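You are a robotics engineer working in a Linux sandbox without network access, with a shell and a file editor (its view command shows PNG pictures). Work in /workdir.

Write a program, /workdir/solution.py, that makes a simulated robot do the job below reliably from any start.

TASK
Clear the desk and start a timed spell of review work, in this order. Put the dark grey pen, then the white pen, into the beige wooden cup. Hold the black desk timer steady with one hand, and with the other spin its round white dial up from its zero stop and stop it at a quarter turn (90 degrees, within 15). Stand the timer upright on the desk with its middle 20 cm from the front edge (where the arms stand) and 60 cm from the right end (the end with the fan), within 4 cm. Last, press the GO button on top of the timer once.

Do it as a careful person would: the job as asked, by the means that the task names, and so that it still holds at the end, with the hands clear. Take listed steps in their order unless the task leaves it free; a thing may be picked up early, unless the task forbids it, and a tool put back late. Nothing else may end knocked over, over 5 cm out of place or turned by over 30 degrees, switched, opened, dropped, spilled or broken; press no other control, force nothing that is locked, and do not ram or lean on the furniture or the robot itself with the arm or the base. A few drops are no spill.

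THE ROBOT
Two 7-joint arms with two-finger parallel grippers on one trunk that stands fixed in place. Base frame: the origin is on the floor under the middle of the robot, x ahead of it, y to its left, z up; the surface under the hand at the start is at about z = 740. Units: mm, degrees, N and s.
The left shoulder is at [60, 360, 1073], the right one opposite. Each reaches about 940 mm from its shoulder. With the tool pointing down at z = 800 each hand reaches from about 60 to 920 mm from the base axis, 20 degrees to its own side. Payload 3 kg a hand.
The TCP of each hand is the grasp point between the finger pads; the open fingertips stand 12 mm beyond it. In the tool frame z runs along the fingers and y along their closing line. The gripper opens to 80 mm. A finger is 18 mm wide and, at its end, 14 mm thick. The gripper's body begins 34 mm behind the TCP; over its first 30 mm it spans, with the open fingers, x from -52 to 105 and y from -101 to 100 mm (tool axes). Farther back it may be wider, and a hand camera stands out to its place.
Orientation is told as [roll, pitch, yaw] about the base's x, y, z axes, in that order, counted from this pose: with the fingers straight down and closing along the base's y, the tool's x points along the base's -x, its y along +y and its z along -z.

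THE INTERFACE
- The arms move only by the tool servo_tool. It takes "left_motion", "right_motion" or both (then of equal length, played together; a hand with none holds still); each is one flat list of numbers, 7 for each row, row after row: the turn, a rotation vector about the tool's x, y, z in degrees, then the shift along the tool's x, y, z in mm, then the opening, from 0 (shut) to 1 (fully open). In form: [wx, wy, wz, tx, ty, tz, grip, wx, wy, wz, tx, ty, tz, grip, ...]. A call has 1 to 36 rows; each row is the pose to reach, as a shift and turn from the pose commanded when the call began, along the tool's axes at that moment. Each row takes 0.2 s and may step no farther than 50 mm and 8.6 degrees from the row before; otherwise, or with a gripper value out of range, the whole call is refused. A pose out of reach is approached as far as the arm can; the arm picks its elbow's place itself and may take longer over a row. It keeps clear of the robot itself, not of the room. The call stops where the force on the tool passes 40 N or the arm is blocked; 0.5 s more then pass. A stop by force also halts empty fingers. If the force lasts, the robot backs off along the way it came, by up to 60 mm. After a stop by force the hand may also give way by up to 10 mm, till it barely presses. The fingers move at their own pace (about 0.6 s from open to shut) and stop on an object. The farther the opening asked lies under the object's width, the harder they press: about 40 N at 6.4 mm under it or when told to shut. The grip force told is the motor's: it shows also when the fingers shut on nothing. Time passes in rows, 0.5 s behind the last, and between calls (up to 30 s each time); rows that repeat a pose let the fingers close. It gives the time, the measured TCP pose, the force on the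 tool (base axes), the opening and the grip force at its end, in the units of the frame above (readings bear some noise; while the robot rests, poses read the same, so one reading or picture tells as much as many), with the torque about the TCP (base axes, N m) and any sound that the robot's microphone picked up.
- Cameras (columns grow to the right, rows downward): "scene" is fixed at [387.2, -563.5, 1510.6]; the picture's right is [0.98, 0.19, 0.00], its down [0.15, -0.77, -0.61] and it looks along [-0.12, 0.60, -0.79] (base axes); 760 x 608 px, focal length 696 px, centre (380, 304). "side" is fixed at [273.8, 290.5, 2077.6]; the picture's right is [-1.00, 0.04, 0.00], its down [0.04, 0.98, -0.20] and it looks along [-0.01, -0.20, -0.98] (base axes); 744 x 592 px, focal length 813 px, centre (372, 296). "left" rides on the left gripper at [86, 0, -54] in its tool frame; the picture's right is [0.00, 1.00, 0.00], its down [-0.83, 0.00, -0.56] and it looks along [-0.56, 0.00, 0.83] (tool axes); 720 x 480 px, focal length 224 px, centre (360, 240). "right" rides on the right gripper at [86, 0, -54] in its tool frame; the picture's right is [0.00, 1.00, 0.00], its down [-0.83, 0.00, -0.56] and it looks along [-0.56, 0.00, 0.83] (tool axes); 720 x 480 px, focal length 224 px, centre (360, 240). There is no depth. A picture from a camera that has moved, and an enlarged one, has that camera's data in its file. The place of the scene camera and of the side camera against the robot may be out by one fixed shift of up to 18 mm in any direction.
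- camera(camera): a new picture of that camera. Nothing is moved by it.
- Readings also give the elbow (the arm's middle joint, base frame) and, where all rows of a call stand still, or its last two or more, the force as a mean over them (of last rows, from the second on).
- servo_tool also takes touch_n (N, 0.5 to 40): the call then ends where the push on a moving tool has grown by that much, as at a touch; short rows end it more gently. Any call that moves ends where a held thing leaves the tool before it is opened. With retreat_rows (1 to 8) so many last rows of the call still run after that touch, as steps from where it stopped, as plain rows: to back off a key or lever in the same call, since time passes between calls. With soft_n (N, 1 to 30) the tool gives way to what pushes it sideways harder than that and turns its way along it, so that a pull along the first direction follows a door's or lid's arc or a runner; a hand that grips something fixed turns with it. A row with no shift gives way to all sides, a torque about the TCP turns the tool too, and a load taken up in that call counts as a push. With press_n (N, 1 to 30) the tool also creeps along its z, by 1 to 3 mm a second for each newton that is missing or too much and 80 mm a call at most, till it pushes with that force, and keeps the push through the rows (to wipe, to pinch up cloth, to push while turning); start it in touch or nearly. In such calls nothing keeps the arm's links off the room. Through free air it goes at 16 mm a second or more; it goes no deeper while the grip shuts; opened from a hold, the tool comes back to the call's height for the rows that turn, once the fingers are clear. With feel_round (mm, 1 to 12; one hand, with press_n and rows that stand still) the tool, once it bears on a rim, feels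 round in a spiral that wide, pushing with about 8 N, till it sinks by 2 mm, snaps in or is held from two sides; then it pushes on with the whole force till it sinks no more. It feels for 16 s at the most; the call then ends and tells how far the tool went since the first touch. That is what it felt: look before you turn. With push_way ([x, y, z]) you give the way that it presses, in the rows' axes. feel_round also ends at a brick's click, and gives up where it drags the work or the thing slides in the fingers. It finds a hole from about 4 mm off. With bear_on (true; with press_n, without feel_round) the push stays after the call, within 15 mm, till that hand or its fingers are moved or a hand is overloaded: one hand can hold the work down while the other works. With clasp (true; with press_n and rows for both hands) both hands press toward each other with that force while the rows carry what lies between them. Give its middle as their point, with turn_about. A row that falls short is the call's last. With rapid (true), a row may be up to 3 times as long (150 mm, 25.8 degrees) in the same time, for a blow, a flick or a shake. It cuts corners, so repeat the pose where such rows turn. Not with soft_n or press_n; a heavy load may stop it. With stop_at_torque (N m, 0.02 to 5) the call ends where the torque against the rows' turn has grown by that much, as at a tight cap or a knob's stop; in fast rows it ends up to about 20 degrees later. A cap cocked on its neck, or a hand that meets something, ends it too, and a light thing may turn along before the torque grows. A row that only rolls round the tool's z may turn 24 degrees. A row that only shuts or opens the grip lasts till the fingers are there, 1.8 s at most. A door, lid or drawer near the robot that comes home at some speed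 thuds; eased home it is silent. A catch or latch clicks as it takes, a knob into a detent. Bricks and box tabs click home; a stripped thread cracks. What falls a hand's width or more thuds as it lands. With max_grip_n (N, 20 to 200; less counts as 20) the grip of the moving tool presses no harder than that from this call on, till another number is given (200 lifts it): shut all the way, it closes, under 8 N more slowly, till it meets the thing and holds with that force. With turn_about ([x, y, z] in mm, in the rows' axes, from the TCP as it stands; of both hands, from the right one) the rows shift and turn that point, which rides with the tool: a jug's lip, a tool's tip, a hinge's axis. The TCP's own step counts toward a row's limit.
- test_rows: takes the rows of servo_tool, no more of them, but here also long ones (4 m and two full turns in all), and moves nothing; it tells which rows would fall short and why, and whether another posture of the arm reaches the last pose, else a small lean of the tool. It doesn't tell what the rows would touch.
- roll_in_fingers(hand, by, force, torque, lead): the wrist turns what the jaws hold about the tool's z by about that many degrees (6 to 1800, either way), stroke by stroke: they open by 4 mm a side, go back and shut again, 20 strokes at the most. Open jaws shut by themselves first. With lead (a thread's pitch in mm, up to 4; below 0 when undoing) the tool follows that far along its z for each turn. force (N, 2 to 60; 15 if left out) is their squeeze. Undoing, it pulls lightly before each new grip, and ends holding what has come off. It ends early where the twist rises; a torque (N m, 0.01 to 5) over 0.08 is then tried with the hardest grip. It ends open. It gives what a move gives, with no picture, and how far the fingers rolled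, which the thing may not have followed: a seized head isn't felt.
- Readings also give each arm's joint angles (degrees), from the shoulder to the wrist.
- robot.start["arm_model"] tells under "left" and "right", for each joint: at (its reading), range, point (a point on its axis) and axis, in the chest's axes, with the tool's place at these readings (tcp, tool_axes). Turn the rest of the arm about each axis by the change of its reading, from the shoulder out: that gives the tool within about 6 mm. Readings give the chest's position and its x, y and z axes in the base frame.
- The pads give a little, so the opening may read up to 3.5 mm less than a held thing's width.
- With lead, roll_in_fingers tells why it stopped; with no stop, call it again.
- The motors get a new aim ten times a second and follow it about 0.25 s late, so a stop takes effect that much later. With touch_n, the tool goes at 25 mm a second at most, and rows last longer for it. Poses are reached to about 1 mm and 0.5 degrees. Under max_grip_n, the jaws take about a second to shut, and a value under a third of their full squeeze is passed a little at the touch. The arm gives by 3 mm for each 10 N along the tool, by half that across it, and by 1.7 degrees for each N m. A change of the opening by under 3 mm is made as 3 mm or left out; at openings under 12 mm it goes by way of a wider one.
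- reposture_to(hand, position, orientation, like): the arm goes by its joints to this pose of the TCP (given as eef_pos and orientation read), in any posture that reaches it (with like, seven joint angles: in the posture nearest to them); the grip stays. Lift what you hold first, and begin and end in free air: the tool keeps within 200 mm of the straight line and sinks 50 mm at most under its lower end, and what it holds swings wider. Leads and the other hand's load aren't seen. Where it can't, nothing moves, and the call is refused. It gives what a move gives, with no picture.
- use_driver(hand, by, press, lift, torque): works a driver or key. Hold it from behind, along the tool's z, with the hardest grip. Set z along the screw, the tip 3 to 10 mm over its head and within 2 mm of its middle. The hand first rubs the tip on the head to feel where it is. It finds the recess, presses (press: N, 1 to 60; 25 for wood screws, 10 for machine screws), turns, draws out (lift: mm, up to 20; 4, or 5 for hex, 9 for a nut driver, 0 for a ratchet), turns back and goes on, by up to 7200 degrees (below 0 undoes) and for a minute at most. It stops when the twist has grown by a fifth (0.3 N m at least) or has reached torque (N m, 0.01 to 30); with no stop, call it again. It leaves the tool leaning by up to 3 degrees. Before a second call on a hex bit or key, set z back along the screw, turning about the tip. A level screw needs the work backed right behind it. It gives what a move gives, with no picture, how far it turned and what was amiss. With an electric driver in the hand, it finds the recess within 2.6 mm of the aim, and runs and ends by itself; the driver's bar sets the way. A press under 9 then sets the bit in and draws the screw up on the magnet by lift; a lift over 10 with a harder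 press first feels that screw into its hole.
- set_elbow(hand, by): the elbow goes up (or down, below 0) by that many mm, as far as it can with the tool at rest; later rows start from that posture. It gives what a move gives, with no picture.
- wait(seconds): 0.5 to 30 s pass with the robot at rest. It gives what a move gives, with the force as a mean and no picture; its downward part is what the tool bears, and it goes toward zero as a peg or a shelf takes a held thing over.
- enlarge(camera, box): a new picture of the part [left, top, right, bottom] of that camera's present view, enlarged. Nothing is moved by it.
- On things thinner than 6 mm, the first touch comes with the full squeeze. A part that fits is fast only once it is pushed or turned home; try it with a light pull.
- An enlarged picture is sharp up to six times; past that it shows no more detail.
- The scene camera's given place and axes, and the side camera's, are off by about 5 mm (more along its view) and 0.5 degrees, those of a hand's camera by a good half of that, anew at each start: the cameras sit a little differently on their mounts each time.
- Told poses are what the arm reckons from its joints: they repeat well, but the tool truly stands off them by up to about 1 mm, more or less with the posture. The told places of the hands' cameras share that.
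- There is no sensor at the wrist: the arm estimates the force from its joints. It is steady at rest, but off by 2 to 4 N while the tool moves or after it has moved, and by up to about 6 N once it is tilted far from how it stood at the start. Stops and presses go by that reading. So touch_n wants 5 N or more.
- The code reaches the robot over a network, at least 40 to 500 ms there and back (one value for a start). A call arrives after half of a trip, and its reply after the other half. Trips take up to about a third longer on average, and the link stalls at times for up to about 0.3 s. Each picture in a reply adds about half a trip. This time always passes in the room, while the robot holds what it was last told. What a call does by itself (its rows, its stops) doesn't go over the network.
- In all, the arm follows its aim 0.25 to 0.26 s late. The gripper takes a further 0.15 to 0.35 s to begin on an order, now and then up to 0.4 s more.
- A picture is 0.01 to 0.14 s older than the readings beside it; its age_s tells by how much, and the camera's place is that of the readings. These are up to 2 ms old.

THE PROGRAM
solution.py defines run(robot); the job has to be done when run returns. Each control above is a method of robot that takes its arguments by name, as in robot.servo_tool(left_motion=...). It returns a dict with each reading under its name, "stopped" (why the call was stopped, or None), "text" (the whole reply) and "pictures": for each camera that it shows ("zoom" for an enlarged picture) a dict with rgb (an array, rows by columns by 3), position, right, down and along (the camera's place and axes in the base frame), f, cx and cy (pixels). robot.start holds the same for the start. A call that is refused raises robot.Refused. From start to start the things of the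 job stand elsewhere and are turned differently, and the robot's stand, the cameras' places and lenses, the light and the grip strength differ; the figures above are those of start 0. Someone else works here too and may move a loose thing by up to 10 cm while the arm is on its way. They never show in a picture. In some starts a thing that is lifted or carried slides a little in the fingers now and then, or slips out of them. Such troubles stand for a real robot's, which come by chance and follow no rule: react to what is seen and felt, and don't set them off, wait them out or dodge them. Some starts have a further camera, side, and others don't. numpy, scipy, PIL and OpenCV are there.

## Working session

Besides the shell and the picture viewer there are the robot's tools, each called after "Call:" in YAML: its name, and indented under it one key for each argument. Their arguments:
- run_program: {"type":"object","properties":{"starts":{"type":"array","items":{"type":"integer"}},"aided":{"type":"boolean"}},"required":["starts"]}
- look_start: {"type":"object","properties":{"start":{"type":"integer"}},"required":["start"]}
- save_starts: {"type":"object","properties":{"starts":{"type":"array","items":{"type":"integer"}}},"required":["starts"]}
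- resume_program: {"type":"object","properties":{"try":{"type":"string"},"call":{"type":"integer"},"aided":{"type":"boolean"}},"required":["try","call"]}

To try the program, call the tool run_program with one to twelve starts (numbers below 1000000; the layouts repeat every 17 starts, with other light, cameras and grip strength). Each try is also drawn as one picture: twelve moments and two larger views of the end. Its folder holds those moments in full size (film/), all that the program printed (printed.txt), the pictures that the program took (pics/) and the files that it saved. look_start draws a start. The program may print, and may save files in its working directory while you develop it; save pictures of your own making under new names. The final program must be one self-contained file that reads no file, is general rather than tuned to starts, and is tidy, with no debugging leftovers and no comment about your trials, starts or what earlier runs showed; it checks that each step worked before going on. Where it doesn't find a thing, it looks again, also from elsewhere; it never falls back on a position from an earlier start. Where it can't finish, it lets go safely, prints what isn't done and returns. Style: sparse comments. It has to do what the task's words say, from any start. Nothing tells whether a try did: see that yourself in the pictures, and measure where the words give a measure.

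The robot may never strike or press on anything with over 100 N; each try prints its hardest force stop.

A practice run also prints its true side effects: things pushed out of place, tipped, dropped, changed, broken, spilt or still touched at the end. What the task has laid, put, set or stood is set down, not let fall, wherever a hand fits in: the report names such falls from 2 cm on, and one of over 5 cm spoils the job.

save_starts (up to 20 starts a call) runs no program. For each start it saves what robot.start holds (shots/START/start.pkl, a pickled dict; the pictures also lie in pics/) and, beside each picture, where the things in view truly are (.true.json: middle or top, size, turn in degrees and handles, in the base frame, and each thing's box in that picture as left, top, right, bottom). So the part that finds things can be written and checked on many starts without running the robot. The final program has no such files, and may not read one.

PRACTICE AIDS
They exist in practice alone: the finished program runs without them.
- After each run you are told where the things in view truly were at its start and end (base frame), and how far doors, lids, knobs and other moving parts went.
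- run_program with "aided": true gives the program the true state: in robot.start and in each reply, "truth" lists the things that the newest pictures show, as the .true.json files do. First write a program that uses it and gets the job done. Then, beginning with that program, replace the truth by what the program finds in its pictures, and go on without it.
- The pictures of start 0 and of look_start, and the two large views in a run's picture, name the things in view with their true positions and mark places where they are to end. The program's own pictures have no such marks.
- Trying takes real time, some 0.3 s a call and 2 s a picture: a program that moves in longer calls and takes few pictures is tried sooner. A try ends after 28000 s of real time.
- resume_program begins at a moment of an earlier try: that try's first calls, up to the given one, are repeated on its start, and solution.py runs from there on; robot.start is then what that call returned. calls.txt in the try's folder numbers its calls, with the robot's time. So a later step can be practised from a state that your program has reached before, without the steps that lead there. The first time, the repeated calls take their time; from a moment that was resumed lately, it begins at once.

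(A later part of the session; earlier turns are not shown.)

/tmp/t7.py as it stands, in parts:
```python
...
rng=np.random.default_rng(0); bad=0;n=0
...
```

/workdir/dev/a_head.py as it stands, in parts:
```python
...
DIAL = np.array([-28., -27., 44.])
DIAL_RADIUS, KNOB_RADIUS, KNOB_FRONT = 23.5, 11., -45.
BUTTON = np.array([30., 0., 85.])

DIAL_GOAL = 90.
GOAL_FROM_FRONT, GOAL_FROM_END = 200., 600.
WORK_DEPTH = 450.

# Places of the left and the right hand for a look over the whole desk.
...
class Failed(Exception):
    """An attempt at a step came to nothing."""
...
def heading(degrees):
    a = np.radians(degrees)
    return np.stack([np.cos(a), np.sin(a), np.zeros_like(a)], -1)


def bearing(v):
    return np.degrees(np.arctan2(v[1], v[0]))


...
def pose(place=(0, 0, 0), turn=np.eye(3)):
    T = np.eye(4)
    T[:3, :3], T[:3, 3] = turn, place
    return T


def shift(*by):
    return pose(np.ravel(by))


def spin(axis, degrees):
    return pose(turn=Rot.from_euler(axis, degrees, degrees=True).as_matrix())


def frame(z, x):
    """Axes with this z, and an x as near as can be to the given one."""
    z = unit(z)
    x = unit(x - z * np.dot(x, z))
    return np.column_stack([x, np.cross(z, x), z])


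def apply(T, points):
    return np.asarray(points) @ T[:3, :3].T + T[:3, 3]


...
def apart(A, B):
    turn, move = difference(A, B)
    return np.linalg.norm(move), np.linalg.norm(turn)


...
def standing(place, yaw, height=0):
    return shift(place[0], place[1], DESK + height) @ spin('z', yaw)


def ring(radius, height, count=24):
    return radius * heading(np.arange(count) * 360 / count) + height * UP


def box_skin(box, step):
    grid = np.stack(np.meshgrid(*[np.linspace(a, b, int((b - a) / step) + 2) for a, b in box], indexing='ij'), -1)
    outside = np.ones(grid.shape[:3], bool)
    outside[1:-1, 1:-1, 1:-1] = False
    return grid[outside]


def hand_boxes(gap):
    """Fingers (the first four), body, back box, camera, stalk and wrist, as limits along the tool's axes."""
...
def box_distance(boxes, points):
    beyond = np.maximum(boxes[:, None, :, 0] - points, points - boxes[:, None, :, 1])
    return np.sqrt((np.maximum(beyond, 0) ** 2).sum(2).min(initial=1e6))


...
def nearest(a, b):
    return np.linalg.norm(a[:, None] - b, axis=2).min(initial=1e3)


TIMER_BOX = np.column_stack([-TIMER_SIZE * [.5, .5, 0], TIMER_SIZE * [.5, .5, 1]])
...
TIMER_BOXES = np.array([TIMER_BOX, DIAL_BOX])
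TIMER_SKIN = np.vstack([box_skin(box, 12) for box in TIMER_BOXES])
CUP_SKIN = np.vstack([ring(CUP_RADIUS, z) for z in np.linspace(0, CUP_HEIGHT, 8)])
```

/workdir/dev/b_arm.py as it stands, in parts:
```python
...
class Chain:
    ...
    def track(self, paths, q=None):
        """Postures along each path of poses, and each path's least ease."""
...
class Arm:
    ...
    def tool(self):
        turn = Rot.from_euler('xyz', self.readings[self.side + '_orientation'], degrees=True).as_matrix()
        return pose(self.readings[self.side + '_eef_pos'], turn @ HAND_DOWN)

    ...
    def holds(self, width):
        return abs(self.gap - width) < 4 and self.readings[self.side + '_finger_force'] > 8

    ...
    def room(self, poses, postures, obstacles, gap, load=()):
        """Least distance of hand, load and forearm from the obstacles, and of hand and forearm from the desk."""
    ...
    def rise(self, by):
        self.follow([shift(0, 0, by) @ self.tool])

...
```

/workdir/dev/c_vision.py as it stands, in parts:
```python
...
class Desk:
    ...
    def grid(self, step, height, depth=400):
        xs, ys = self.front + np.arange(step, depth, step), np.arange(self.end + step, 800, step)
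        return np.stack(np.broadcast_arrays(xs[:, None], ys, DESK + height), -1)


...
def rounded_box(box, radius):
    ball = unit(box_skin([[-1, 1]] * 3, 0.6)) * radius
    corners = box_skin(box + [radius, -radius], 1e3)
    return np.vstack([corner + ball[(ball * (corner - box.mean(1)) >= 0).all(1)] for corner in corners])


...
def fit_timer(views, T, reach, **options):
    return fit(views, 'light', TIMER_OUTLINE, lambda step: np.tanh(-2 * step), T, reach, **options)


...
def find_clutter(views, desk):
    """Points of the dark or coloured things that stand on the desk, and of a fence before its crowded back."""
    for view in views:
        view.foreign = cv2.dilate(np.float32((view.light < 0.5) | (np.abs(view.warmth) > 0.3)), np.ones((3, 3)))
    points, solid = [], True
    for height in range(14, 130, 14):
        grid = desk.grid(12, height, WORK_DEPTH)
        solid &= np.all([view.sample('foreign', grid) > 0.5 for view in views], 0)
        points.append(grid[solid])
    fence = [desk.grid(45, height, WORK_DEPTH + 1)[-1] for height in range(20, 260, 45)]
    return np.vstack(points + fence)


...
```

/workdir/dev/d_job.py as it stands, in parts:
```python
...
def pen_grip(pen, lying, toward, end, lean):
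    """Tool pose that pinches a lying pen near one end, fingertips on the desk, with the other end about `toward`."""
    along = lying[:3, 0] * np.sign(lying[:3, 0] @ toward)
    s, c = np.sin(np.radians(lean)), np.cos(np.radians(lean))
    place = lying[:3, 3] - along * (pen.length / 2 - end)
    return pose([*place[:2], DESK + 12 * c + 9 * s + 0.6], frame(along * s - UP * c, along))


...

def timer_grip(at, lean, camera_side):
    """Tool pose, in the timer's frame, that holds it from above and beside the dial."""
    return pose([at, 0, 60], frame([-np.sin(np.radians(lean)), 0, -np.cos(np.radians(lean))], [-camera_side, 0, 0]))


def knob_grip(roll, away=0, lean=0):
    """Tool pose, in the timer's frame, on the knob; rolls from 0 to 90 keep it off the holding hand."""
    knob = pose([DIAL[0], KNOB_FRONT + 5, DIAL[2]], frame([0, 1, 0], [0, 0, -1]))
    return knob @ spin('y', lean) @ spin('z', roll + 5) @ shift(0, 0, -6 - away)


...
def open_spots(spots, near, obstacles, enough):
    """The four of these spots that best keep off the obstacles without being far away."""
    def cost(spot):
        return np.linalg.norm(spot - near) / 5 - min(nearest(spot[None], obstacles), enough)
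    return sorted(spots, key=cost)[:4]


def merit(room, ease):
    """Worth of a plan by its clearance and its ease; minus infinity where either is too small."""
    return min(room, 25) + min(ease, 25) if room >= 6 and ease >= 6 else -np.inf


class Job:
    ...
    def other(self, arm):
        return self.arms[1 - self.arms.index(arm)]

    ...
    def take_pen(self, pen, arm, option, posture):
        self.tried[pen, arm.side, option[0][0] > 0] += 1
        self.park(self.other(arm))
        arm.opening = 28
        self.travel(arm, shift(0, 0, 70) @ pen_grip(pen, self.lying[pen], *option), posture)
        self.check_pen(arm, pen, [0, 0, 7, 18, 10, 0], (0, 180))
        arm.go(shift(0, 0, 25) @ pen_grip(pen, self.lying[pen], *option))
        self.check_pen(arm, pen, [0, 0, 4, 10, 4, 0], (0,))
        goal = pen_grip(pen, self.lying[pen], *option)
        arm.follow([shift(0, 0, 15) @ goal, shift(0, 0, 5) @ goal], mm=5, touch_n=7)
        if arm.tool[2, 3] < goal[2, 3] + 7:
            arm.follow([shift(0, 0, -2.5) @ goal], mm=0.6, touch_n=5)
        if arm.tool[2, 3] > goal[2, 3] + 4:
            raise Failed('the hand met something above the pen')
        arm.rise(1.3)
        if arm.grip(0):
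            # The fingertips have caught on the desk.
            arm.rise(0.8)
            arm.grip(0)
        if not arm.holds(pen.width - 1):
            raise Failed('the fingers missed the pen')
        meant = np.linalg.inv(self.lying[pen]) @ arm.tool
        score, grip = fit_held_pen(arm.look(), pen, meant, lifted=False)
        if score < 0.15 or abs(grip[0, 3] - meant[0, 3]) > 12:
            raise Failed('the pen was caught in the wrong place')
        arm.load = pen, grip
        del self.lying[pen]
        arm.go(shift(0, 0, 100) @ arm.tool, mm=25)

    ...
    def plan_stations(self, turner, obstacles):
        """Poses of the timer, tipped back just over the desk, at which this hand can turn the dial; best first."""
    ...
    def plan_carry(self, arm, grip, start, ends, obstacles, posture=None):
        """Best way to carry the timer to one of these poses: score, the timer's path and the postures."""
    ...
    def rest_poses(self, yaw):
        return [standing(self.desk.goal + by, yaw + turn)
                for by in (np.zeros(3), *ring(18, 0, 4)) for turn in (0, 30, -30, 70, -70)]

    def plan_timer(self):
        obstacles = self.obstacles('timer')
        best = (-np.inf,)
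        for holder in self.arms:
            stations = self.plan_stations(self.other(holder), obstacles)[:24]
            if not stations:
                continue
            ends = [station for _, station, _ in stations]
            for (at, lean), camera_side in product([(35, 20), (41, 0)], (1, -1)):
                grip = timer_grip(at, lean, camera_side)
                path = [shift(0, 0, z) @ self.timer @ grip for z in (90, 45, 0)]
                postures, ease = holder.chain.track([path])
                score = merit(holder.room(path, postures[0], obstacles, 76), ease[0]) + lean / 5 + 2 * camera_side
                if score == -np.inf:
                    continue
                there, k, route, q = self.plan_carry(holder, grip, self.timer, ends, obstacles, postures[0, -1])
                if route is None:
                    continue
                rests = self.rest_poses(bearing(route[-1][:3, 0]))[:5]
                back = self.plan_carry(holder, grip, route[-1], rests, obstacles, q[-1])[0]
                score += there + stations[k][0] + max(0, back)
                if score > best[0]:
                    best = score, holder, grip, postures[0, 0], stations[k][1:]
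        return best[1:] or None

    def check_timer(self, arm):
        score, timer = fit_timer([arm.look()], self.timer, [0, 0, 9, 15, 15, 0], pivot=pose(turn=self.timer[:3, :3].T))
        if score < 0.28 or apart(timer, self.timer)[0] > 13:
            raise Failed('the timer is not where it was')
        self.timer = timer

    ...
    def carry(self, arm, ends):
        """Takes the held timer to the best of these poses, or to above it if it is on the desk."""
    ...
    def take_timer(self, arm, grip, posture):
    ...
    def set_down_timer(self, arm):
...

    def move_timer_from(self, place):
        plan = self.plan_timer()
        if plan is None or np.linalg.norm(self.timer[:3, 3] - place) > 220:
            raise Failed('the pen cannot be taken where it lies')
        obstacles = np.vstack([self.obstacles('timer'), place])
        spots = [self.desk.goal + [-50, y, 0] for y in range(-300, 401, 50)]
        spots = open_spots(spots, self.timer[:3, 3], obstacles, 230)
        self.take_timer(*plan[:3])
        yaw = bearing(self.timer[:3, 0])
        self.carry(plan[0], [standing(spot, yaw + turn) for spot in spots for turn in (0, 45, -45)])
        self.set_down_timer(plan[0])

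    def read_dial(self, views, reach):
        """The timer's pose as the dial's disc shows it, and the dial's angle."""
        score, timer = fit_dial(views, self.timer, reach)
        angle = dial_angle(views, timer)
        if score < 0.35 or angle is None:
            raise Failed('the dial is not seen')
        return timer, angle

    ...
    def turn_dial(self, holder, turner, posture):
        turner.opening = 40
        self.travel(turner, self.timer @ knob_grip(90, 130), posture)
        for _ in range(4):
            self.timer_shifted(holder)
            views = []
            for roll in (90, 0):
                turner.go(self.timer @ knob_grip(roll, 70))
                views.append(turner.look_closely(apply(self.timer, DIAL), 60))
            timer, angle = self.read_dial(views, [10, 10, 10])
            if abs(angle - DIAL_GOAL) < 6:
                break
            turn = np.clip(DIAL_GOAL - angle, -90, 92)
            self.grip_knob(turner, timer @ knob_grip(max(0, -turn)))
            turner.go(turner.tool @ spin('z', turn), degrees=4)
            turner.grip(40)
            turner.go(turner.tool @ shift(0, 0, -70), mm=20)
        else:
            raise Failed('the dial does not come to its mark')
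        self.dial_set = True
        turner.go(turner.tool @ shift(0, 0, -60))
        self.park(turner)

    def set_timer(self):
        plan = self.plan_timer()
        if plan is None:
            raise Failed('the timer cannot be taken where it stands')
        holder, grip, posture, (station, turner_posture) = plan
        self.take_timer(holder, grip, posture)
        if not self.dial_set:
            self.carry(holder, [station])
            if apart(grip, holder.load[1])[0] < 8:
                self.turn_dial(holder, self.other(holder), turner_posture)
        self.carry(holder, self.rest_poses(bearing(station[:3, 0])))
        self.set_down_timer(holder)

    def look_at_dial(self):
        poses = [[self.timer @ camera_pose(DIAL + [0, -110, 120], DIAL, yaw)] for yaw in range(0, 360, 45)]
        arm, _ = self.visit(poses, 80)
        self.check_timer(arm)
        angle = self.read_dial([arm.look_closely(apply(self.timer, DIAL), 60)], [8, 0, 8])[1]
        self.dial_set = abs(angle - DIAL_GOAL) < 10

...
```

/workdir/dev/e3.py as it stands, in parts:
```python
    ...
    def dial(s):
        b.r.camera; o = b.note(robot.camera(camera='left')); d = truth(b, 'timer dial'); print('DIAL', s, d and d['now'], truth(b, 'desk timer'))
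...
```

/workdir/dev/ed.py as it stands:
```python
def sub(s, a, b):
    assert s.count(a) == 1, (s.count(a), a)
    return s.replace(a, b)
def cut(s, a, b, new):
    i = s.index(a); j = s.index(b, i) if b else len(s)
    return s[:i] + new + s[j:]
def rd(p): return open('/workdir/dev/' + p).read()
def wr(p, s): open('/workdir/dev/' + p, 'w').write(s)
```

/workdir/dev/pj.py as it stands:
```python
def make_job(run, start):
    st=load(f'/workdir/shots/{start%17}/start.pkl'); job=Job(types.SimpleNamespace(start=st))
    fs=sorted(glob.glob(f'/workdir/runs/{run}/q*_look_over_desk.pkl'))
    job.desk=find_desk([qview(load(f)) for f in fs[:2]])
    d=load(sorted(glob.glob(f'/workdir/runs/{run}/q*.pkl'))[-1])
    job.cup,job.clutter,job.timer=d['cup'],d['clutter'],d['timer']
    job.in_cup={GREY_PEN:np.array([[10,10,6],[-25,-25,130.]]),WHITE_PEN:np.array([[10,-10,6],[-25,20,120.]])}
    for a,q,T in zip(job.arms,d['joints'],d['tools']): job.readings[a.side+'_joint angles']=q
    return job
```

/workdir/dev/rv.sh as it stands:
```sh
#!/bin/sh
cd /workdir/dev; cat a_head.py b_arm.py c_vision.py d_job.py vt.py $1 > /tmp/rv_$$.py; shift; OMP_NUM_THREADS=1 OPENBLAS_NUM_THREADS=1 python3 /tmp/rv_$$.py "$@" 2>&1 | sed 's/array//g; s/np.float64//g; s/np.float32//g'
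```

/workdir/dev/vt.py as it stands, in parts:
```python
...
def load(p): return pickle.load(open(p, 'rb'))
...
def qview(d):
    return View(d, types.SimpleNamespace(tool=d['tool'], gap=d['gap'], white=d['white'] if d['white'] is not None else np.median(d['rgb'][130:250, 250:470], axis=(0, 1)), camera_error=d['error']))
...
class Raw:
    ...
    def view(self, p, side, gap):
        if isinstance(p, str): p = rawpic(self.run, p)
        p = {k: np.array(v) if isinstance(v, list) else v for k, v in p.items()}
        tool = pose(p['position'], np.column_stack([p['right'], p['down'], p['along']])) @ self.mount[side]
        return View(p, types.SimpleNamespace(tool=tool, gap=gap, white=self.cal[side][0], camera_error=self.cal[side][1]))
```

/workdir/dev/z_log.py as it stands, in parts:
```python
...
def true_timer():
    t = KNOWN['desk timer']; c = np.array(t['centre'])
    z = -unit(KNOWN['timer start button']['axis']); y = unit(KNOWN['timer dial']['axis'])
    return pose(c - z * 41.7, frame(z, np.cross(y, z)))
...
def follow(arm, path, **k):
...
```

```bash
cd /workdir/dev; python3 - <<'E'
from ed import *
s=rd('d_job.py')
s=cut(s,"    def plan_timer(self):","    def check_timer",'''    def timer_moves(self, arm, ends):
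        """Ways for this hand to bring the timer to one of these poses: score, grip, first and last posture, which pose."""
        obstacles = self.obstacles('timer')
        for (at, lean), camera_side in product([(35, 20), (41, 0)], (1, -1)) if ends else ():
            grip = timer_grip(at, lean, camera_side)
            path = [shift(0, 0, z) @ self.timer @ grip for z in (90, 45, 0)]
            postures, ease = arm.chain.track([path])
            score = merit(arm.room(path, postures[0], obstacles, 76), ease[0]) + lean / 5 + 2 * camera_side
            if score > -np.inf:
                there, k, route, q = self.plan_carry(arm, grip, self.timer, ends, obstacles, postures[0, -1])
                if route is not None:
                    yield score + there, grip, postures[0, 0], q[-1], k

    def plan_dial(self):
        """Holding hand, its grip and posture, the station and the other hand's posture; None if there is no way."""
        obstacles = self.obstacles('timer')
        best = (-np.inf,)
        for holder in self.arms:
            stations = self.plan_stations(self.other(holder), obstacles)[:24]
            for score, grip, posture, last, k in self.timer_moves(holder, [station for _, station, _ in stations]):
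                worth, station, turner_posture = stations[k]
                rests = self.rest_poses(bearing(station[:3, 0]))[:5]
                score += worth + max(0, self.plan_carry(holder, grip, station, rests, obstacles, last)[0])
                if score > best[0]:
                    best = score, holder, grip, posture, station, turner_posture
        return best[1:] or None

''')
s=cut(s,"    def move_timer_from","    def read_dial",'''    def move_timer(self, ends):
        """Stands the timer at the best of these poses."""
        plans = [(score, arm, grip, posture) for arm in self.arms
                 for score, grip, posture, _, _ in self.timer_moves(arm, ends)]
        if not plans:
            raise Failed('the timer cannot be taken where it stands')
        _, arm, grip, posture = max(plans, key=first)
        self.take_timer(arm, grip, posture)
        self.carry(arm, ends)
        self.set_down_timer(arm)

    def move_timer_from(self, place):
        if np.linalg.norm(self.timer[:3, 3] - place) > 220:
            raise Failed('the pen cannot be taken where it lies')
        spots = [self.desk.goal + [-50, y, 0] for y in range(-300, 401, 50)]
        spots = open_spots(spots, self.timer[:3, 3], np.vstack([self.obstacles('timer'), place]), 230)
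        self.move_timer([standing(spot, bearing(self.timer[:3, 0]) + turn) for spot in spots for turn in (0, 45, -45)])

''')
s=cut(s,"    def set_timer(self):","    def look_at_dial",'''    def set_timer(self):
        """Turns the dial and stands the timer in its place; it goes there first if no hand can hold it for the dial."""
        plan = None if self.dial_set else self.plan_dial()
        if plan is None:
            return self.move_timer(self.rest_poses(bearing(self.timer[:3, 0]) + (0 if self.dial_set else 45)))
        holder, grip, posture, station, turner_posture = plan
        self.take_timer(holder, grip, posture)
        self.carry(holder, [station])
        if apart(grip, holder.load[1])[0] < 8:
            self.turn_dial(holder, self.other(holder), turner_posture)
        self.carry(holder, self.rest_poses(bearing(station[:3, 0])))
        self.set_down_timer(holder)

''')
wr('d_job.py',s)
E
cat >> pj.py <<'E'
LAYOUT={}
for r in sorted(glob.glob('/workdir/runs/*')):
    if r[14:17]>='018' and r[14:17] not in('026','027','028','029','030') and len(glob.glob(r+'/q*_press_go.pkl')+glob.glob(r+'/q*_look_at_dial.pkl')): LAYOUT[int(r.split('start')[1])%17]=r[14:]
def first_timer(run): return true_timer(load(sorted(glob.glob(f'/workdir/runs/{run}/q*.pkl'))[1])['truth'])
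E
cat pj.py > v52.py; cat >> v52.py <<'E'
for s in sorted(LAYOUT):
    job=make_job(LAYOUT[s],s); ob=job.obstacles('timer'); t=time.time()
    print(s,LAYOUT[s],job.desk.front,job.desk.end,job.cup[:2].round(),first_timer(LAYOUT[s])[:2,3].round(),'stations by turner',[(len(p),round(p[0][0]) if p else 0) for a in job.arms for p in [job.plan_stations(a,ob)]],'%.1f'%(time.time()-t))
E
sh rv.sh v52.py
```

```text
0 037_start204 295.0 -650.0 [ 433. -277.] [316.  10.] stations by turner [(1, 17), (35, 48)] 0.2
1 038_start120 340.0 -594.0 [ 500. -301.] [584.  52.] stations by turner [(1, 36), (47, 48)] 0.2
2 021_start104 243.0 -650.0 [ 379. -329.] [379.  95.] stations by turner [(0, 0), (33, 48)] 0.2
3 038_start207 293.0 -652.0 [ 518. -234.] [476.  54.] stations by turner [(0, 0), (38, 48)] 0.2
4 038_start123 291.0 -695.0 [ 468. -345.] [540. -24.] stations by turner [(1, 25), (37, 48)] 0.2
5 024_start107 291.0 -652.0 [ 444. -279.] [509.  81.] stations by turner [(1, 14), (35, 48)] 0.2
6 024_start108 288.0 -648.0 [ 455. -175.] [519. -61.] stations by turner [(0, 0), (39, 48)] 0.2
7 024_start109 291.0 -647.0 [ 537. -281.] [515. -76.] stations by turner [(0, 0), (42, 48)] 0.2
8 038_start25 244.0 -652.0 [ 428. -290.] [ 375. -127.] stations by turner [(0, 0), (32, 48)] 0.2
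9 024_start111 287.0 -650.0 [362. -57.] [438. 319.] stations by turner [(0, 0), (39, 48)] 0.2
10 024_start112 292.0 -643.0 [ 349. -132.] [544.  12.] stations by turner [(1, 31), (45, 48)] 0.2
11 024_start113 249.0 -651.0 [ 355. -344.] [423. 127.] stations by turner [(0, 0), (38, 48)] 0.2
12 024_start114 287.0 -596.0 [ 519. -169.] [487. 207.] stations by turner [(0, 0), (39, 48)] 0.2
13 038_start200 337.0 -597.0 [ 397. -156.] [576.  47.] stations by turner [(1, 34), (47, 48)] 0.2
14 038_start116 240.0 -600.0 [ 282. -122.] [439. 232.] stations by turner [(0, 0), (40, 48)] 0.2
15 021_start100 340.0 -595.0 [ 526. -306.] [497. -47.] stations by turner [(1, 36), (48, 48)] 0.2
16 021_start101 333.0 -648.0 [377. -61.] [541.   1.] stations by turner [(1, 31), (50, 48)] 0.3
```

```bash
cd /workdir/dev; cat pj.py > v53.py; cat >> v53.py <<'E'
part=int(sys.argv[1]); rng=np.random.default_rng(part); N=[0,0,0,0]; t0=time.time()
jobs={s:(make_job(LAYOUT[s],s),first_timer(LAYOUT[s])) for s in LAYOUT}
while time.time()-t0<400:
    s=int(rng.integers(17)); job,T0=jobs[s]; wild=rng.random()<0.4
    c=(job.desk.goal if wild and rng.random()<0.5 else T0[:3,3])+heading(rng.uniform(0,360))*rng.uniform(50,130)
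    T=standing(c,bearing(T0[:3,0])+(rng.uniform(-180,180) if wild else rng.uniform(-30,30))); job.timer=T
    if c[0]<job.desk.front+28 or box_distance(TIMER_BOXES,apply(np.linalg.inv(T),job.obstacles('timer')))<8: continue
    N[0]+=1
    if job.plan_dial() is not None: continue
    N[1]+=1; ends=job.rest_poses(bearing(T[:3,0])+45)
    plans=[(p[0],a.side,p[4]) for a in job.arms for p in job.timer_moves(a,ends)]
    info=(s,'wild' if wild else '',c[:2].round(),round(bearing(T[:3,0])),'cup gap %.0f'%nearest(apply(T,TIMER_SKIN),job.cup+CUP_SKIN),'clutter %.0f'%nearest(apply(T,TIMER_SKIN),job.clutter))
    if not plans: N[2]+=1; print('NO MOVE',*info); continue
    job.timer=ends[max(plans)[2]]
    if job.plan_dial() is None: N[3]+=1; print('NO DIAL AFTER',*info,round(bearing(job.timer[:3,0])))
print(N)
E
(sh rv.sh v53.py 0 > /tmp/o0 2>&1 &) ; timeout 500 sh rv.sh v53.py 1; sleep 12; cat /tmp/o0
```

```text
NO MOVE 9  [325. 349.] -156 cup gap 339 clutter 345
NO MOVE 13  [688.  -1.] -96 cup gap 248 clutter 72
NO MOVE 5  [619.  22.] -38 cup gap 276 clutter 60
NO MOVE 7  [ 504. -167.] -39 cup gap 26 clutter 168
NO MOVE 13  [676. -26.] -85 cup gap 239 clutter 85
NO MOVE 6  [ 526. -148.] 111 cup gap 23 clutter 157
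NO MOVE 9  [386. 406.] -128 cup gap 369 clutter 295
NO MOVE 9 wild [334. 366.] 81 cup gap 327 clutter 361
NO MOVE 7  [ 472. -170.] -9 cup gap 49 clutter 190
NO MOVE 4 wild [655.   9.] 65 cup gap 306 clutter 32
NO MOVE 7  [613. -27.] -11 cup gap 188 clutter 61
[349, 20, 11, 0]
NO MOVE 4  [660. -56.] -93 cup gap 251 clutter 54
NO MOVE 7  [ 494. -175.] -13 cup gap 39 clutter 170
NO MOVE 3 wild [ 540. -145.] -172 cup gap 31 clutter 135
NO MOVE 7  [ 528. -165.] -39 cup gap 33 clutter 149
NO MOVE 12 wild [517. -77.] -170 cup gap 38 clutter 155
NO MOVE 13  [679.  18.] -84 cup gap 257 clutter 81
NO MOVE 7 wild [ 607. -137.] -21 cup gap 84 clutter 68
NO MOVE 9  [388. 338.] -148 cup gap 312 clutter 283
NO MOVE 9 wild [375. 416.] -146 cup gap 389 clutter 297
NO MOVE 0 wild [621. -23.] -14 cup gap 230 clutter 54
NO MOVE 9  [407. 422.] -118 cup gap 384 clutter 280
NO MOVE 1  [678.  36.] -70 cup gap 293 clutter 67
NO MOVE 9  [317. 360.] -139 cup gap 336 clutter 357
NO MOVE 10 wild [627. -36.] 47 cup gap 197 clutter 57
NO MOVE 14 wild [397. 310.] 126 cup gap 361 clutter 229
[348, 27, 15, 0]
```

```bash
cd /workdir/dev; cat > v54.py <<'E'
st=load('/workdir/shots/0/start.pkl'); ims=[]
for cam in ('scene','side'):
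    p=st['pictures'][cam]; im=np.ascontiguousarray(p['rgb']).copy(); A=np.column_stack([p['right'],p['down'],p['along']])
    for depth,col in ((450,(255,0,0)),(520,(0,160,0)),(590,(0,0,255))):
        pts=np.array([[290+depth,y,740] for y in range(-650,800,10)]); l=(pts-p['position'])@A
        for u in np.array([p['cx'],p['cy']])+p['f']*l[:,:2]/l[:,2:]: cv2.circle(im,(int(u[0]),int(u[1])),1,col,-1)
    ims.append(im[:590])
Image.fromarray(np.hstack(ims)).save('/workdir/v/tf.png')
E
sh rv.sh v54.py
```

```text
(no output)
```

View /workdir/v/tf.png

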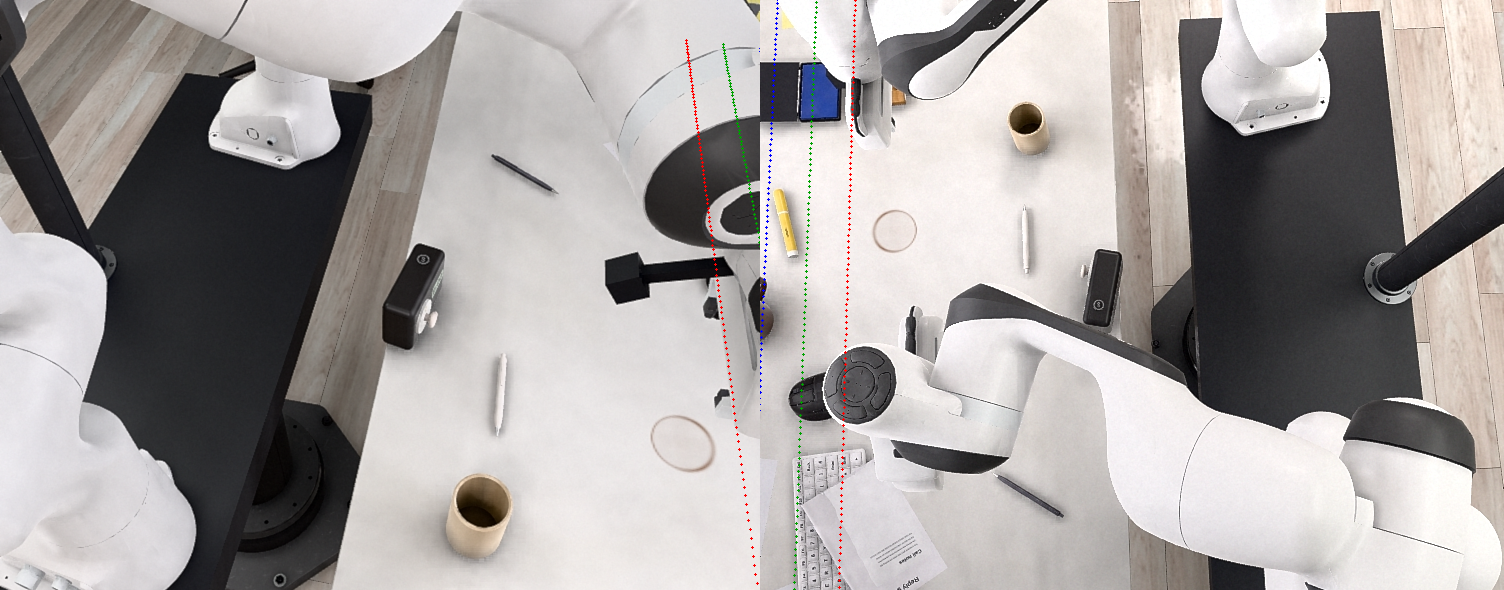

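```bash
cd /workdir/dev; cat > v55.py <<'E'
skin=np.vstack([rounded_box(TIMER_BOX,9),box_skin(TIMER_BOX+[[9,-9],[9,-9],[0,0]],3),box_skin(TIMER_BOX+[[0,0],[9,-9],[9,-9]],3),BUTTON+ring(11,0),BUTTON+ring(5,0)])
disc=np.vstack([DIAL+ring(25,y,60)[:,[0,2,1]] for y in (0,2,4)])
def G(at,lean,cs,h): return pose([at,0,h],frame([-np.sin(np.radians(lean)),0,-np.cos(np.radians(lean))],[-cs,0,0]))
for h in (60,66):
  print('h',h,'(hand to timer, finger to disc) camera +1 / -1')
  for lean in (-35,-25,-15,0,20,35,50):
    print('%4d'%lean,*['| %2d: '%at+' '.join('%2.0f'%box_distance(hand_boxes(45)[4:],apply(np.linalg.inv(G(at,lean,cs,h)),skin)) for cs in(1,-1))+' d%2.0f'%box_distance(hand_boxes(45)[:4],apply(np.linalg.inv(G(at,lean,1,h)),disc)) for at in (10,20,35,41,48)])
E
sh rv.sh v55.py
```

```text
h 60 (hand to timer, finger to disc) camera +1 / -1
 -35 | 10:  0  0 d 4 | 20:  0  0 d13 | 35:  0  0 d25 | 41:  0  0 d30 | 48:  0  0 d35
 -25 | 10:  0  0 d 6 | 20:  0  0 d14 | 35:  0  0 d28 | 41:  0  0 d33 | 48:  0  0 d40
 -15 | 10:  5  5 d 7 | 20:  4  4 d16 | 35:  3  4 d29 | 41:  1  4 d35 | 48:  0  2 d42
   0 | 10:  9  9 d 4 | 20:  9  9 d14 | 35:  9  9 d29 | 41:  9  9 d35 | 48:  9  9 d42
  20 | 10:  0  0 d 2 | 20:  2  2 d11 | 35:  6  6 d26 | 41:  8  8 d32 | 48: 10 10 d39
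  35 | 10:  0  0 d 1 | 20:  0  0 d11 | 35:  3  3 d25 | 41:  6  6 d31 | 48: 10 10 d38
  50 | 10:  0  0 d 3 | 20:  0  0 d11 | 35:  2  2 d25 | 41:  6  6 d31 | 48: 12 12 d38
h 66 (hand to timer, finger to disc) camera +1 / -1
 -35 | 10:  0  0 d 8 | 20:  0  0 d16 | 35:  0  0 d28 | 41:  0  0 d33 | 48:  0  0 d39
 -25 | 10:  5  2 d10 | 20:  5  1 d17 | 35:  0  1 d30 | 41:  0  1 d36 | 48:  0  1 d42
 -15 | 10: 10 10 d 8 | 20: 10 10 d18 | 35:  9 10 d32 | 41:  7 10 d37 | 48:  5  8 d44
   0 | 10: 15 15 d 6 | 20: 15 15 d15 | 35: 15 15 d30 | 41: 15 15 d36 | 48: 15 15 d43
  20 | 10:  6  6 d 4 | 20:  8  8 d13 | 35: 11 11 d27 | 41: 13 13 d33 | 48: 16 16 d40
  35 | 10:  0  0 d 4 | 20:  1  1 d13 | 35:  8  8 d27 | 41: 11 11 d32 | 48: 15 15 d39
  50 | 10:  0  0 d 6 | 20:  0  0 d14 | 35:  6  6 d27 | 41: 10 10 d33 | 48: 16 16 d40
```

```bash
cd /workdir/dev; python3 - <<'E'
from ed import *
s=rd('d_job.py')
s=cut(s,"def timer_grip","def knob_grip",'''def timer_grip(at, height, lean, camera_side):
    """Tool pose, in the timer's frame, that holds it from above and beside the dial."""
    s, c = np.sin(np.radians(lean)), np.cos(np.radians(lean))
    return pose([at, 0, height], frame([-s, 0, -c], [-camera_side, 0, 0]))


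''')
s=cut(s,"    def timer_moves","            if score > -np.inf:\n                there",'''    def timer_moves(self, arm, grips, ends):
        """Ways for this hand to bring the timer to one of the ends: score, grip, first and last posture, which end."""
        obstacles = self.obstacles('timer')
        for (at, height, lean), camera_side in product(grips, (1, -1)) if ends else ():
            grip = timer_grip(at, height, lean, camera_side)
            path = [shift(0, 0, z) @ self.timer @ grip for z in (90, 45, 0)]
            postures, ease = arm.chain.track([path])
            score = merit(arm.room(path, postures[0], obstacles, 76), ease[0]) - abs(lean - 20) / 5 + 2 * camera_side
''')
s=sub(s,"""            for score, grip, posture, last, k in self.timer_moves(holder, [station for _, station, _ in stations]):""","""            ends = [station for _, station, _ in stations]
            for score, grip, posture, last, k in self.timer_moves(holder, HOLDING_GRIPS, ends):""")
s=sub(s,"in self.timer_moves(arm, ends)]","in self.timer_moves(arm, MOVING_GRIPS, ends)]")
wr('d_job.py',s)
s=rd('a_head.py')
s=sub(s,"""BUTTON = np.array([30., 0., 85.])
""","""BUTTON = np.array([30., 0., 85.])

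# Grips on the timer, as x, z and lean. The holding ones leave room at the dial for the other hand.
HOLDING_GRIPS = [(35, 60, 20), (41, 60, 0)]
MOVING_GRIPS = HOLDING_GRIPS + [(20, 65, -15), (20, 65, 0), (22, 65, 20), (40, 65, -15), (43, 63, 40)]
""")
wr('a_head.py',s)
s=rd('c_vision.py')
s=sub(s,"""    fence = [desk.grid(45, height, WORK_DEPTH + 1)[-1] for height in range(20, 260, 45)]""","""    fence = [desk.grid(45, 20 + rise, WORK_DEPTH + 1 + min(rise, 90))[-1] for rise in range(0, 240, 45)]""")
wr('c_vision.py',s)
s=rd('pj.py')
s=sub(s,"    job.in_cup=","""    c=job.clutter; c=c[~((np.abs(c[:,0]-job.desk.front-450)<0.01)&((c[:,2]-760)%45==0))]
    job.clutter=np.vstack([c]+[job.desk.grid(45, 20 + rise, WORK_DEPTH + 1 + min(rise, 90))[-1] for rise in range(0, 240, 45)])
    job.in_cup=""")
wr('pj.py',s)
s=rd('v53.py'); s=s[s.index('part=int'):].replace('timer_moves(a,ends)','timer_moves(a,MOVING_GRIPS,ends)'); wr('v53b.py',s)
E
cat pj.py v53b.py > v53.py
(sh rv.sh v53.py 0 > /tmp/o0 2>&1 &) ; timeout 500 sh rv.sh v53.py 1; sleep 12; cat /tmp/o0
```

```text
NO MOVE 9  [325. 349.] -156 cup gap 339 clutter 345
NO MOVE 4 wild [655.   9.] 65 cup gap 306 clutter 32
[332, 17, 2, 0]
NO MOVE 4  [660. -56.] -93 cup gap 251 clutter 54
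NO MOVE 3 wild [ 540. -145.] -172 cup gap 31 clutter 135
NO MOVE 9  [317. 360.] -139 cup gap 336 clutter 357
[322, 24, 3, 0]
```

```bash
cd /workdir/dev; cat pj.py > v56.py; cat >> v56.py <<'E'
skin=np.vstack([rounded_box(TIMER_BOX,9),box_skin(TIMER_BOX+[[9,-9],[9,-9],[0,0]],3),BUTTON+ring(11,0),BUTTON+ring(5,0)])
extra=[(15,69,-30),(12,71,-38)]
for g in extra: print(g,[round(box_distance(hand_boxes(45)[4:],apply(np.linalg.inv(timer_grip(*g,cs)),skin)),1) for cs in (1,-1)])
for s,c,y in ((9,(325,349),-156),(4,(655,9),65),(4,(660,-56),-93),(3,(540,-145),-172)):
    job=make_job(LAYOUT[s],s); job.timer=standing(c,y); ob=job.obstacles('timer'); ends=job.rest_poses(y+45); print(s,c,y)
    for a in job.arms:
        o=[]
        for g,cs in product(MOVING_GRIPS+extra,(1,-1)):
            grip=timer_grip(*g,cs); path=[shift(0,0,z)@job.timer@grip for z in (90,45,0)]; q,e=a.chain.track([path]); r=a.room(path,q[0],ob,76)
            o.append('%.0f/%.0f'%(e[0],r)+('(%.0f)'%job.plan_carry(a,grip,job.timer,ends,ob,q[0,-1])[0] if min(e[0],r)>=6 else ''))
        print('  ',a.side[0],*o)
    p=job.clutter[np.linalg.norm(job.clutter[:,:2]-c,axis=1)<130]; print('  clutter',len(p),p.min(0) if len(p) else '',p.max(0) if len(p) else '')
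E
sh rv.sh v56.py
```

```text
(15, 69, -30) [(5.0), (0.0)]
(12, 71, -38) [(2.3), (0.0)]
9 (325, 349) -156
   l -1/84 -1/67 -1/94 -1/94 -1/83 -1/92 -1/99 -1/99 -1/89 -1/72 -1/83 -1/92 -1/63 -1/28 10/55(32) 10/81(32) 16/40(38) 16/74(38)
   r 41/-68 41/-68 36/-61 36/-61 21/-20 21/-20 33/-50 33/-50 41/-64 41/-64 26/-34 26/-34 34/-73 15/-73 -1/21 -1/20 -1/40 -1/40
  clutter 0  
4 (655, 9) 65
   l 42/0 42/0 28/0 42/0 17/0 41/0 27/0 42/0 42/0 42/0 18/0 41/0 40/0 40/0 9/0 39/0 5/0 38/0
   r 14/0 5/0 35/0 7/0 44/0 7/0 38/0 7/0 20/0 6/0 43/0 7/0 -1/0 -1/0 29/0 12/0 23/0 15/0
  clutter 48 [720. -67. 754.] [741. 107. 985.]
4 (660, -56) -93
   l 15/0 -1/0 31/0 4/0 39/0 15/0 33/0 5/0 20/0 -1/0 37/0 14/0 -1/0 -1/0 39/0 28/0 39/0 39/0
   r 28/0 41/0 11/0 46/0 3/0 41/0 10/0 45/0 26/0 42/0 3/0 43/0 41/0 41/0 -1/0 36/0 -1/0 32/0
  clutter 36 [ 738. -157.  760.] [786.  25. 985.]
3 (540, -145) -172
   l 41/0 34/0 44/0 44/0 37/0 37/0 42/0 42/0 41/0 36/0 39/0 39/0 38/0 8/0 29/0 29/0 22/0 22/0
   r 7/0 7/0 34/0 34/0 40/0 49/0 38/0 38/0 11/0 11/0 41/0 45/0 19/0 -1/0 38/0 49/0 38/0 46/0
  clutter 0  
```

```bash
cd /workdir/dev; python3 - <<'E'
from ed import *
s=rd('a_head.py')
s=cut(s,"# Grips on the timer","\nDIAL_GOAL",'''# Grips on the timer: x, z and lean, and the camera's side. The holding ones leave room at the dial for the other hand.
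HOLDING_GRIPS = list(product([(35, 60, 20), (41, 60, 0)], (1, -1)))
MOVING_GRIPS = [*HOLDING_GRIPS, *product([(20, 65, -15), (20, 65, 0), (40, 65, -15), (43, 63, 40)], (1, -1)),
                ((15, 69, -30), 1)]
''')
wr('a_head.py',s)
s=rd('d_job.py')
s=sub(s,"in product(grips, (1, -1)) if ends else ():","in grips if ends else ():")
s=cut(s,"        arm.follow([shift(0, 0, 15) @ goal, shift(0, 0, 5) @ goal], mm=5, touch_n=7)","        if not arm.holds(pen.width - 1):\n            raise Failed('the fingers missed the pen')",'''        if not arm.follow([shift(0, 0, 14) @ goal, shift(0, 0, 4) @ goal], mm=5, touch_n=7):
            arm.follow([goal], mm=0.6, touch_n=5)
        if arm.tool[2, 3] > goal[2, 3] + 3.5:
            raise Failed('the hand met something above the pen')
        if arm.tool[2, 3] < goal[2, 3] - 0.5:
            arm.rise(1)
        if arm.grip(0):
            # The fingertips have caught on the desk.
            arm.rise(1)
            arm.grip(0)
''')
s=sub(s,"12 * c + 9 * s + 0.6]","12 * c + 9 * s + 1.3]")
s=sub(s,"fingertips on the desk, with the other end about `toward`","just clear of the desk, the other end about `toward`")
wr('d_job.py',s)
E
cat > v57.py <<'E'
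def old(view, grip):
    T = view.tool @ np.linalg.inv(grip); pads = shift(grip[:3, 3])
    found = [fit_timer([view], T, reach, pivot=pads) for reach in ([0, 6, 0, 6, 3, 6], [0, 24, 0, 24, 0, 24])]
    score, T = fit_timer([view], max(found, key=first)[1], [1.5, 3, 1.5, 3, 3, 3], pivot=pads, count=4)
    return score, np.linalg.inv(T) @ view.tool
def flat(grip,new):
    turn=Rot.from_matrix(new[:3,:3]@grip[:3,:3].T).as_rotvec(degrees=True)[1]
    return pose(new[:3,3]*[1,0,1],spin('y',turn)[:3,:3]@grip[:3,:3])
def proj(view,grip):
    s,g=old(view,grip); return s,flat(grip,g)
def multi(view,grip):
    T = view.tool @ np.linalg.inv(grip); pads = shift(grip[:3, 3])
    found = [fit_timer([view], T, [0, 6, 0, 6, 3, 6], pivot=pads)]+[fit_timer([view], T@pads@spin('y',a)@np.linalg.inv(pads), [0, 18, 0, 24, 0, 24], pivot=pads) for a in (-20,0,20)]
    score, T = fit_timer([view], max(found, key=first)[1], [1.5, 3, 1.5, 3, 3, 3], pivot=pads, count=4)
    return score,flat(grip,np.linalg.inv(T) @ view.tool)
def plane(view,grip):
    T = view.tool @ np.linalg.inv(grip); pads = shift(grip[:3, 3])
    found = [fit_timer([view], T, [0, 6, 0, 6, 3, 6], pivot=pads)]+[fit_timer([view], T@pads@spin('y',a)@np.linalg.inv(pads), [0, 18, 0, 24, 0, 24], pivot=pads) for a in (-20,0,20)]
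    score, T = fit_timer([view], max(found, key=first)[1], [0, 5, 0, 5, 3, 5], pivot=pads, count=5)
    return score,flat(grip,np.linalg.inv(T) @ view.tool)
part=int(sys.argv[1]); out=[]
for f in sorted(glob.glob('/workdir/runs/*/q*_timer_shifted.pkl'))[part::2]:
    d=load(f); v=qview(d)
    if d['load'] is None or abs(d['gap']-45)>4: continue
    was=d['load'][1]; true=np.linalg.inv(true_timer(d['truth']))@d['tool']
    nominal=timer_grip(35,60,20,-np.sign(was[0,0])); was=flat(nominal,was)
    def err(g):
        turn=Rot.from_matrix(g[:3,:3]@true[:3,:3].T).as_rotvec(degrees=True); return np.r_[turn,g[:3,3]-true[:3,3]]
    row=[f[14:-18],err(was)]
    for fn in (old,proj,multi,plane):
        s,g=fn(v,was); row.append((s,err(g)))
    out.append(row)
pickle.dump(out,open('/tmp/v57_%d.pkl'%part,'wb'))
E
rm -f /tmp/v57_*; (sh rv.sh v57.py 0 > /tmp/o0 2>&1 &) ; timeout 500 sh rv.sh v57.py 1; for i in $(seq 14); do [ -f /tmp/v57_0.pkl ] && break; sleep 5; done; cat /tmp/o0; cat > /tmp/an57.py <<'E'
import pickle,numpy as np
np.set_printoptions(precision=1, suppress=True, linewidth=170)
R=pickle.load(open('/tmp/v57_0.pkl','rb'))+pickle.load(open('/tmp/v57_1.pkl','rb')); print(len(R))
P=np.abs([r[1] for r in R]); print('prior p50',np.median(P,0),'p95',np.percentile(P,95,axis=0),'max',P.max(0))
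for k in range(2,len(R[0])):
    e=np.abs([r[k][1] for r in R]); print(k,'score low %.2f'%min(r[k][0] for r in R),'p50',np.median(e,0),'p95',np.percentile(e,95,axis=0),'max',e.max(0))
for r in R:
    if abs(r[1][1])>5 or np.abs(r[1][3:]).max()>9 or any(abs(x[1][1])>4 for x in r[4:]): print(r[0],r[1][[1,3,5]],*['%.2f %s'%(x[0],x[1][[1,3,5]]) for x in r[3:]])
E
python3 /tmp/an57.py
```

```text
Traceback (most recent call last):
  File "/tmp/an57.py", line 3, in <module>
    R=pickle.load(open('/tmp/v57_0.pkl','rb'))+pickle.load(open('/tmp/v57_1.pkl','rb')); print(len(R))
                  ~~~~^^^^^^^^^^^^^^^^^^^^^^^
FileNotFoundError: [Errno 2] No such file or directory: '/tmp/v57_0.pkl'
```

```bash
cd /workdir/dev; for i in $(seq 60); do [ -f /tmp/v57_0.pkl ] && break; sleep 5; done; cat /tmp/o0; ls /tmp/v57*; pgrep -fa rv_; python3 /tmp/an57.py
```

```text
/tmp/v57_0.pklTraceback (most recent call last):
  File "/tmp/an57.py", line 3, in <module>
    R=pickle.load(open('/tmp/v57_0.pkl','rb'))+pickle.load(open('/tmp/v57_1.pkl','rb')); print(len(R))
                                                           ~~~~^^^^^^^^^^^^^^^^^^^^^^^
FileNotFoundError: [Errno 2] No such file or directory: '/tmp/v57_1.pkl'
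```

```bash
cd /workdir/dev; sed -i "s/+pickle.load(open('\/tmp\/v57_1.pkl','rb'))//" /tmp/an57.py; python3 /tmp/an57.py
```

```text
229
prior p50 [0.2 0.2 0.3 1.3 0.3 0.4] p95 [0.5 0.9 1.  3.2 0.9 4.7] max [ 2.2  6.9  1.3 17.2  1.2 21.3]
2 score low 0.49 p50 [0.7 0.4 0.2 1.1 0.8 0.6] p95 [2.9 1.3 0.6 2.6 2.1 1.8] max [ 8.4 12.1  2.2  7.4  4.1 18.3]
3 score low 0.49 p50 [0.2 0.4 0.3 1.1 0.3 0.6] p95 [0.5 1.3 1.  2.6 0.9 1.8] max [ 2.2 12.   1.3  7.4  1.2 18.3]
4 score low 0.49 p50 [0.2 0.5 0.3 1.1 0.3 0.6] p95 [0.5 1.2 1.  2.6 0.9 1.7] max [ 2.2 12.   1.3  7.4  1.2 18.3]
5 score low 0.35 p50 [0.2 0.7 0.3 1.1 0.3 0.7] p95 [0.5 2.1 1.  2.7 0.9 2.3] max [ 2.2  8.8  1.3 12.8  1.2 12.9]
014_start0/q145 [  0.1   4.1 -15.7] 0.81 [-0.1  1.9 -0.4] 0.81 [-0.4  1.8 -0.4] 0.77 [ 0.1  2.1 -0.4]
015_start2/q036 [ -0.5   1.2 -21.3] 0.63 [ 0.2 -1.1 -1.6] 0.63 [-0.1 -1.2 -1.3] 0.56 [-3.2 -3.2 -1.3]
021_start103/q040 [  3.1   1.8 -14.9] 0.81 [-0.1  1.5 -0.4] 0.81 [ 0.2  1.7 -0.6] 0.81 [-0.2  1.5 -0.4]
021_start13/q080 [ 5.4  1.4 -8.9] 0.87 [ 0.1  1.  -0.3] 0.87 [ 0.1  1.  -0.3] 0.81 [ 0.2  0.9 -0.5]
027_start0/q009 [ -0.7   2.2 -13.8] 0.63 [-0.2  1.3  0.2] 0.63 [0.1 1.4 0.1] 0.40 [-0.3  1.1  0.1]
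027_start0/q044 [ 3.7 11.7 -6.4] 0.49 [ 4.3  7.4 -6.1] 0.49 [ 4.3  7.4 -6.1] 0.55 [-0.3 -0.3  0.6]
037_start204/q042 [  0.4   3.6 -19.2] 0.62 [  7.1   2.3 -10.6] 0.80 [ 0.3  2.4 -0.2] 0.79 [ 0.2  2.5 -0.1]
037_start204/q044 [  6.9   2.3 -10.1] 0.86 [ 0.2  2.3 -0.9] 0.86 [ 0.2  2.3 -0.9] 0.86 [-0.2  2.2 -0.6]
037_start204/q053 [  0.7 -15.9 -20.2] 0.77 [-0.1  2.3 -0.1] 0.77 [-0.4  2.2  0.3] 0.75 [ 0.1  2.5 -0.2]
037_start204/q070 [ -0.1  17.2 -19.7] 0.84 [-0.2  2.1 -0.4] 0.84 [ 0.1  2.3 -0.3] 0.83 [-0.1  2.2 -0.3]
038_start200/q036 [  2.    7.1 -20.1] 0.53 [ 12.   -0.2 -18.3] 0.53 [ 12.   -0.2 -18.3] 0.45 [  8.8   0.7 -12.9]
038_start200/q038 [ 1.9 -0.  -9.8] 0.71 [ 0.4 -0.1 -1.6] 0.71 [ 0.4 -0.1 -1.6] 0.55 [-3.4 -0.8  2.7]
038_start200/q040 [ 0.3  0.4 -2. ] 0.84 [ 0.  -0.1 -1.3] 0.84 [ 0.  -0.1 -1.3] 0.64 [ 4.5  1.2 -5.8]
```

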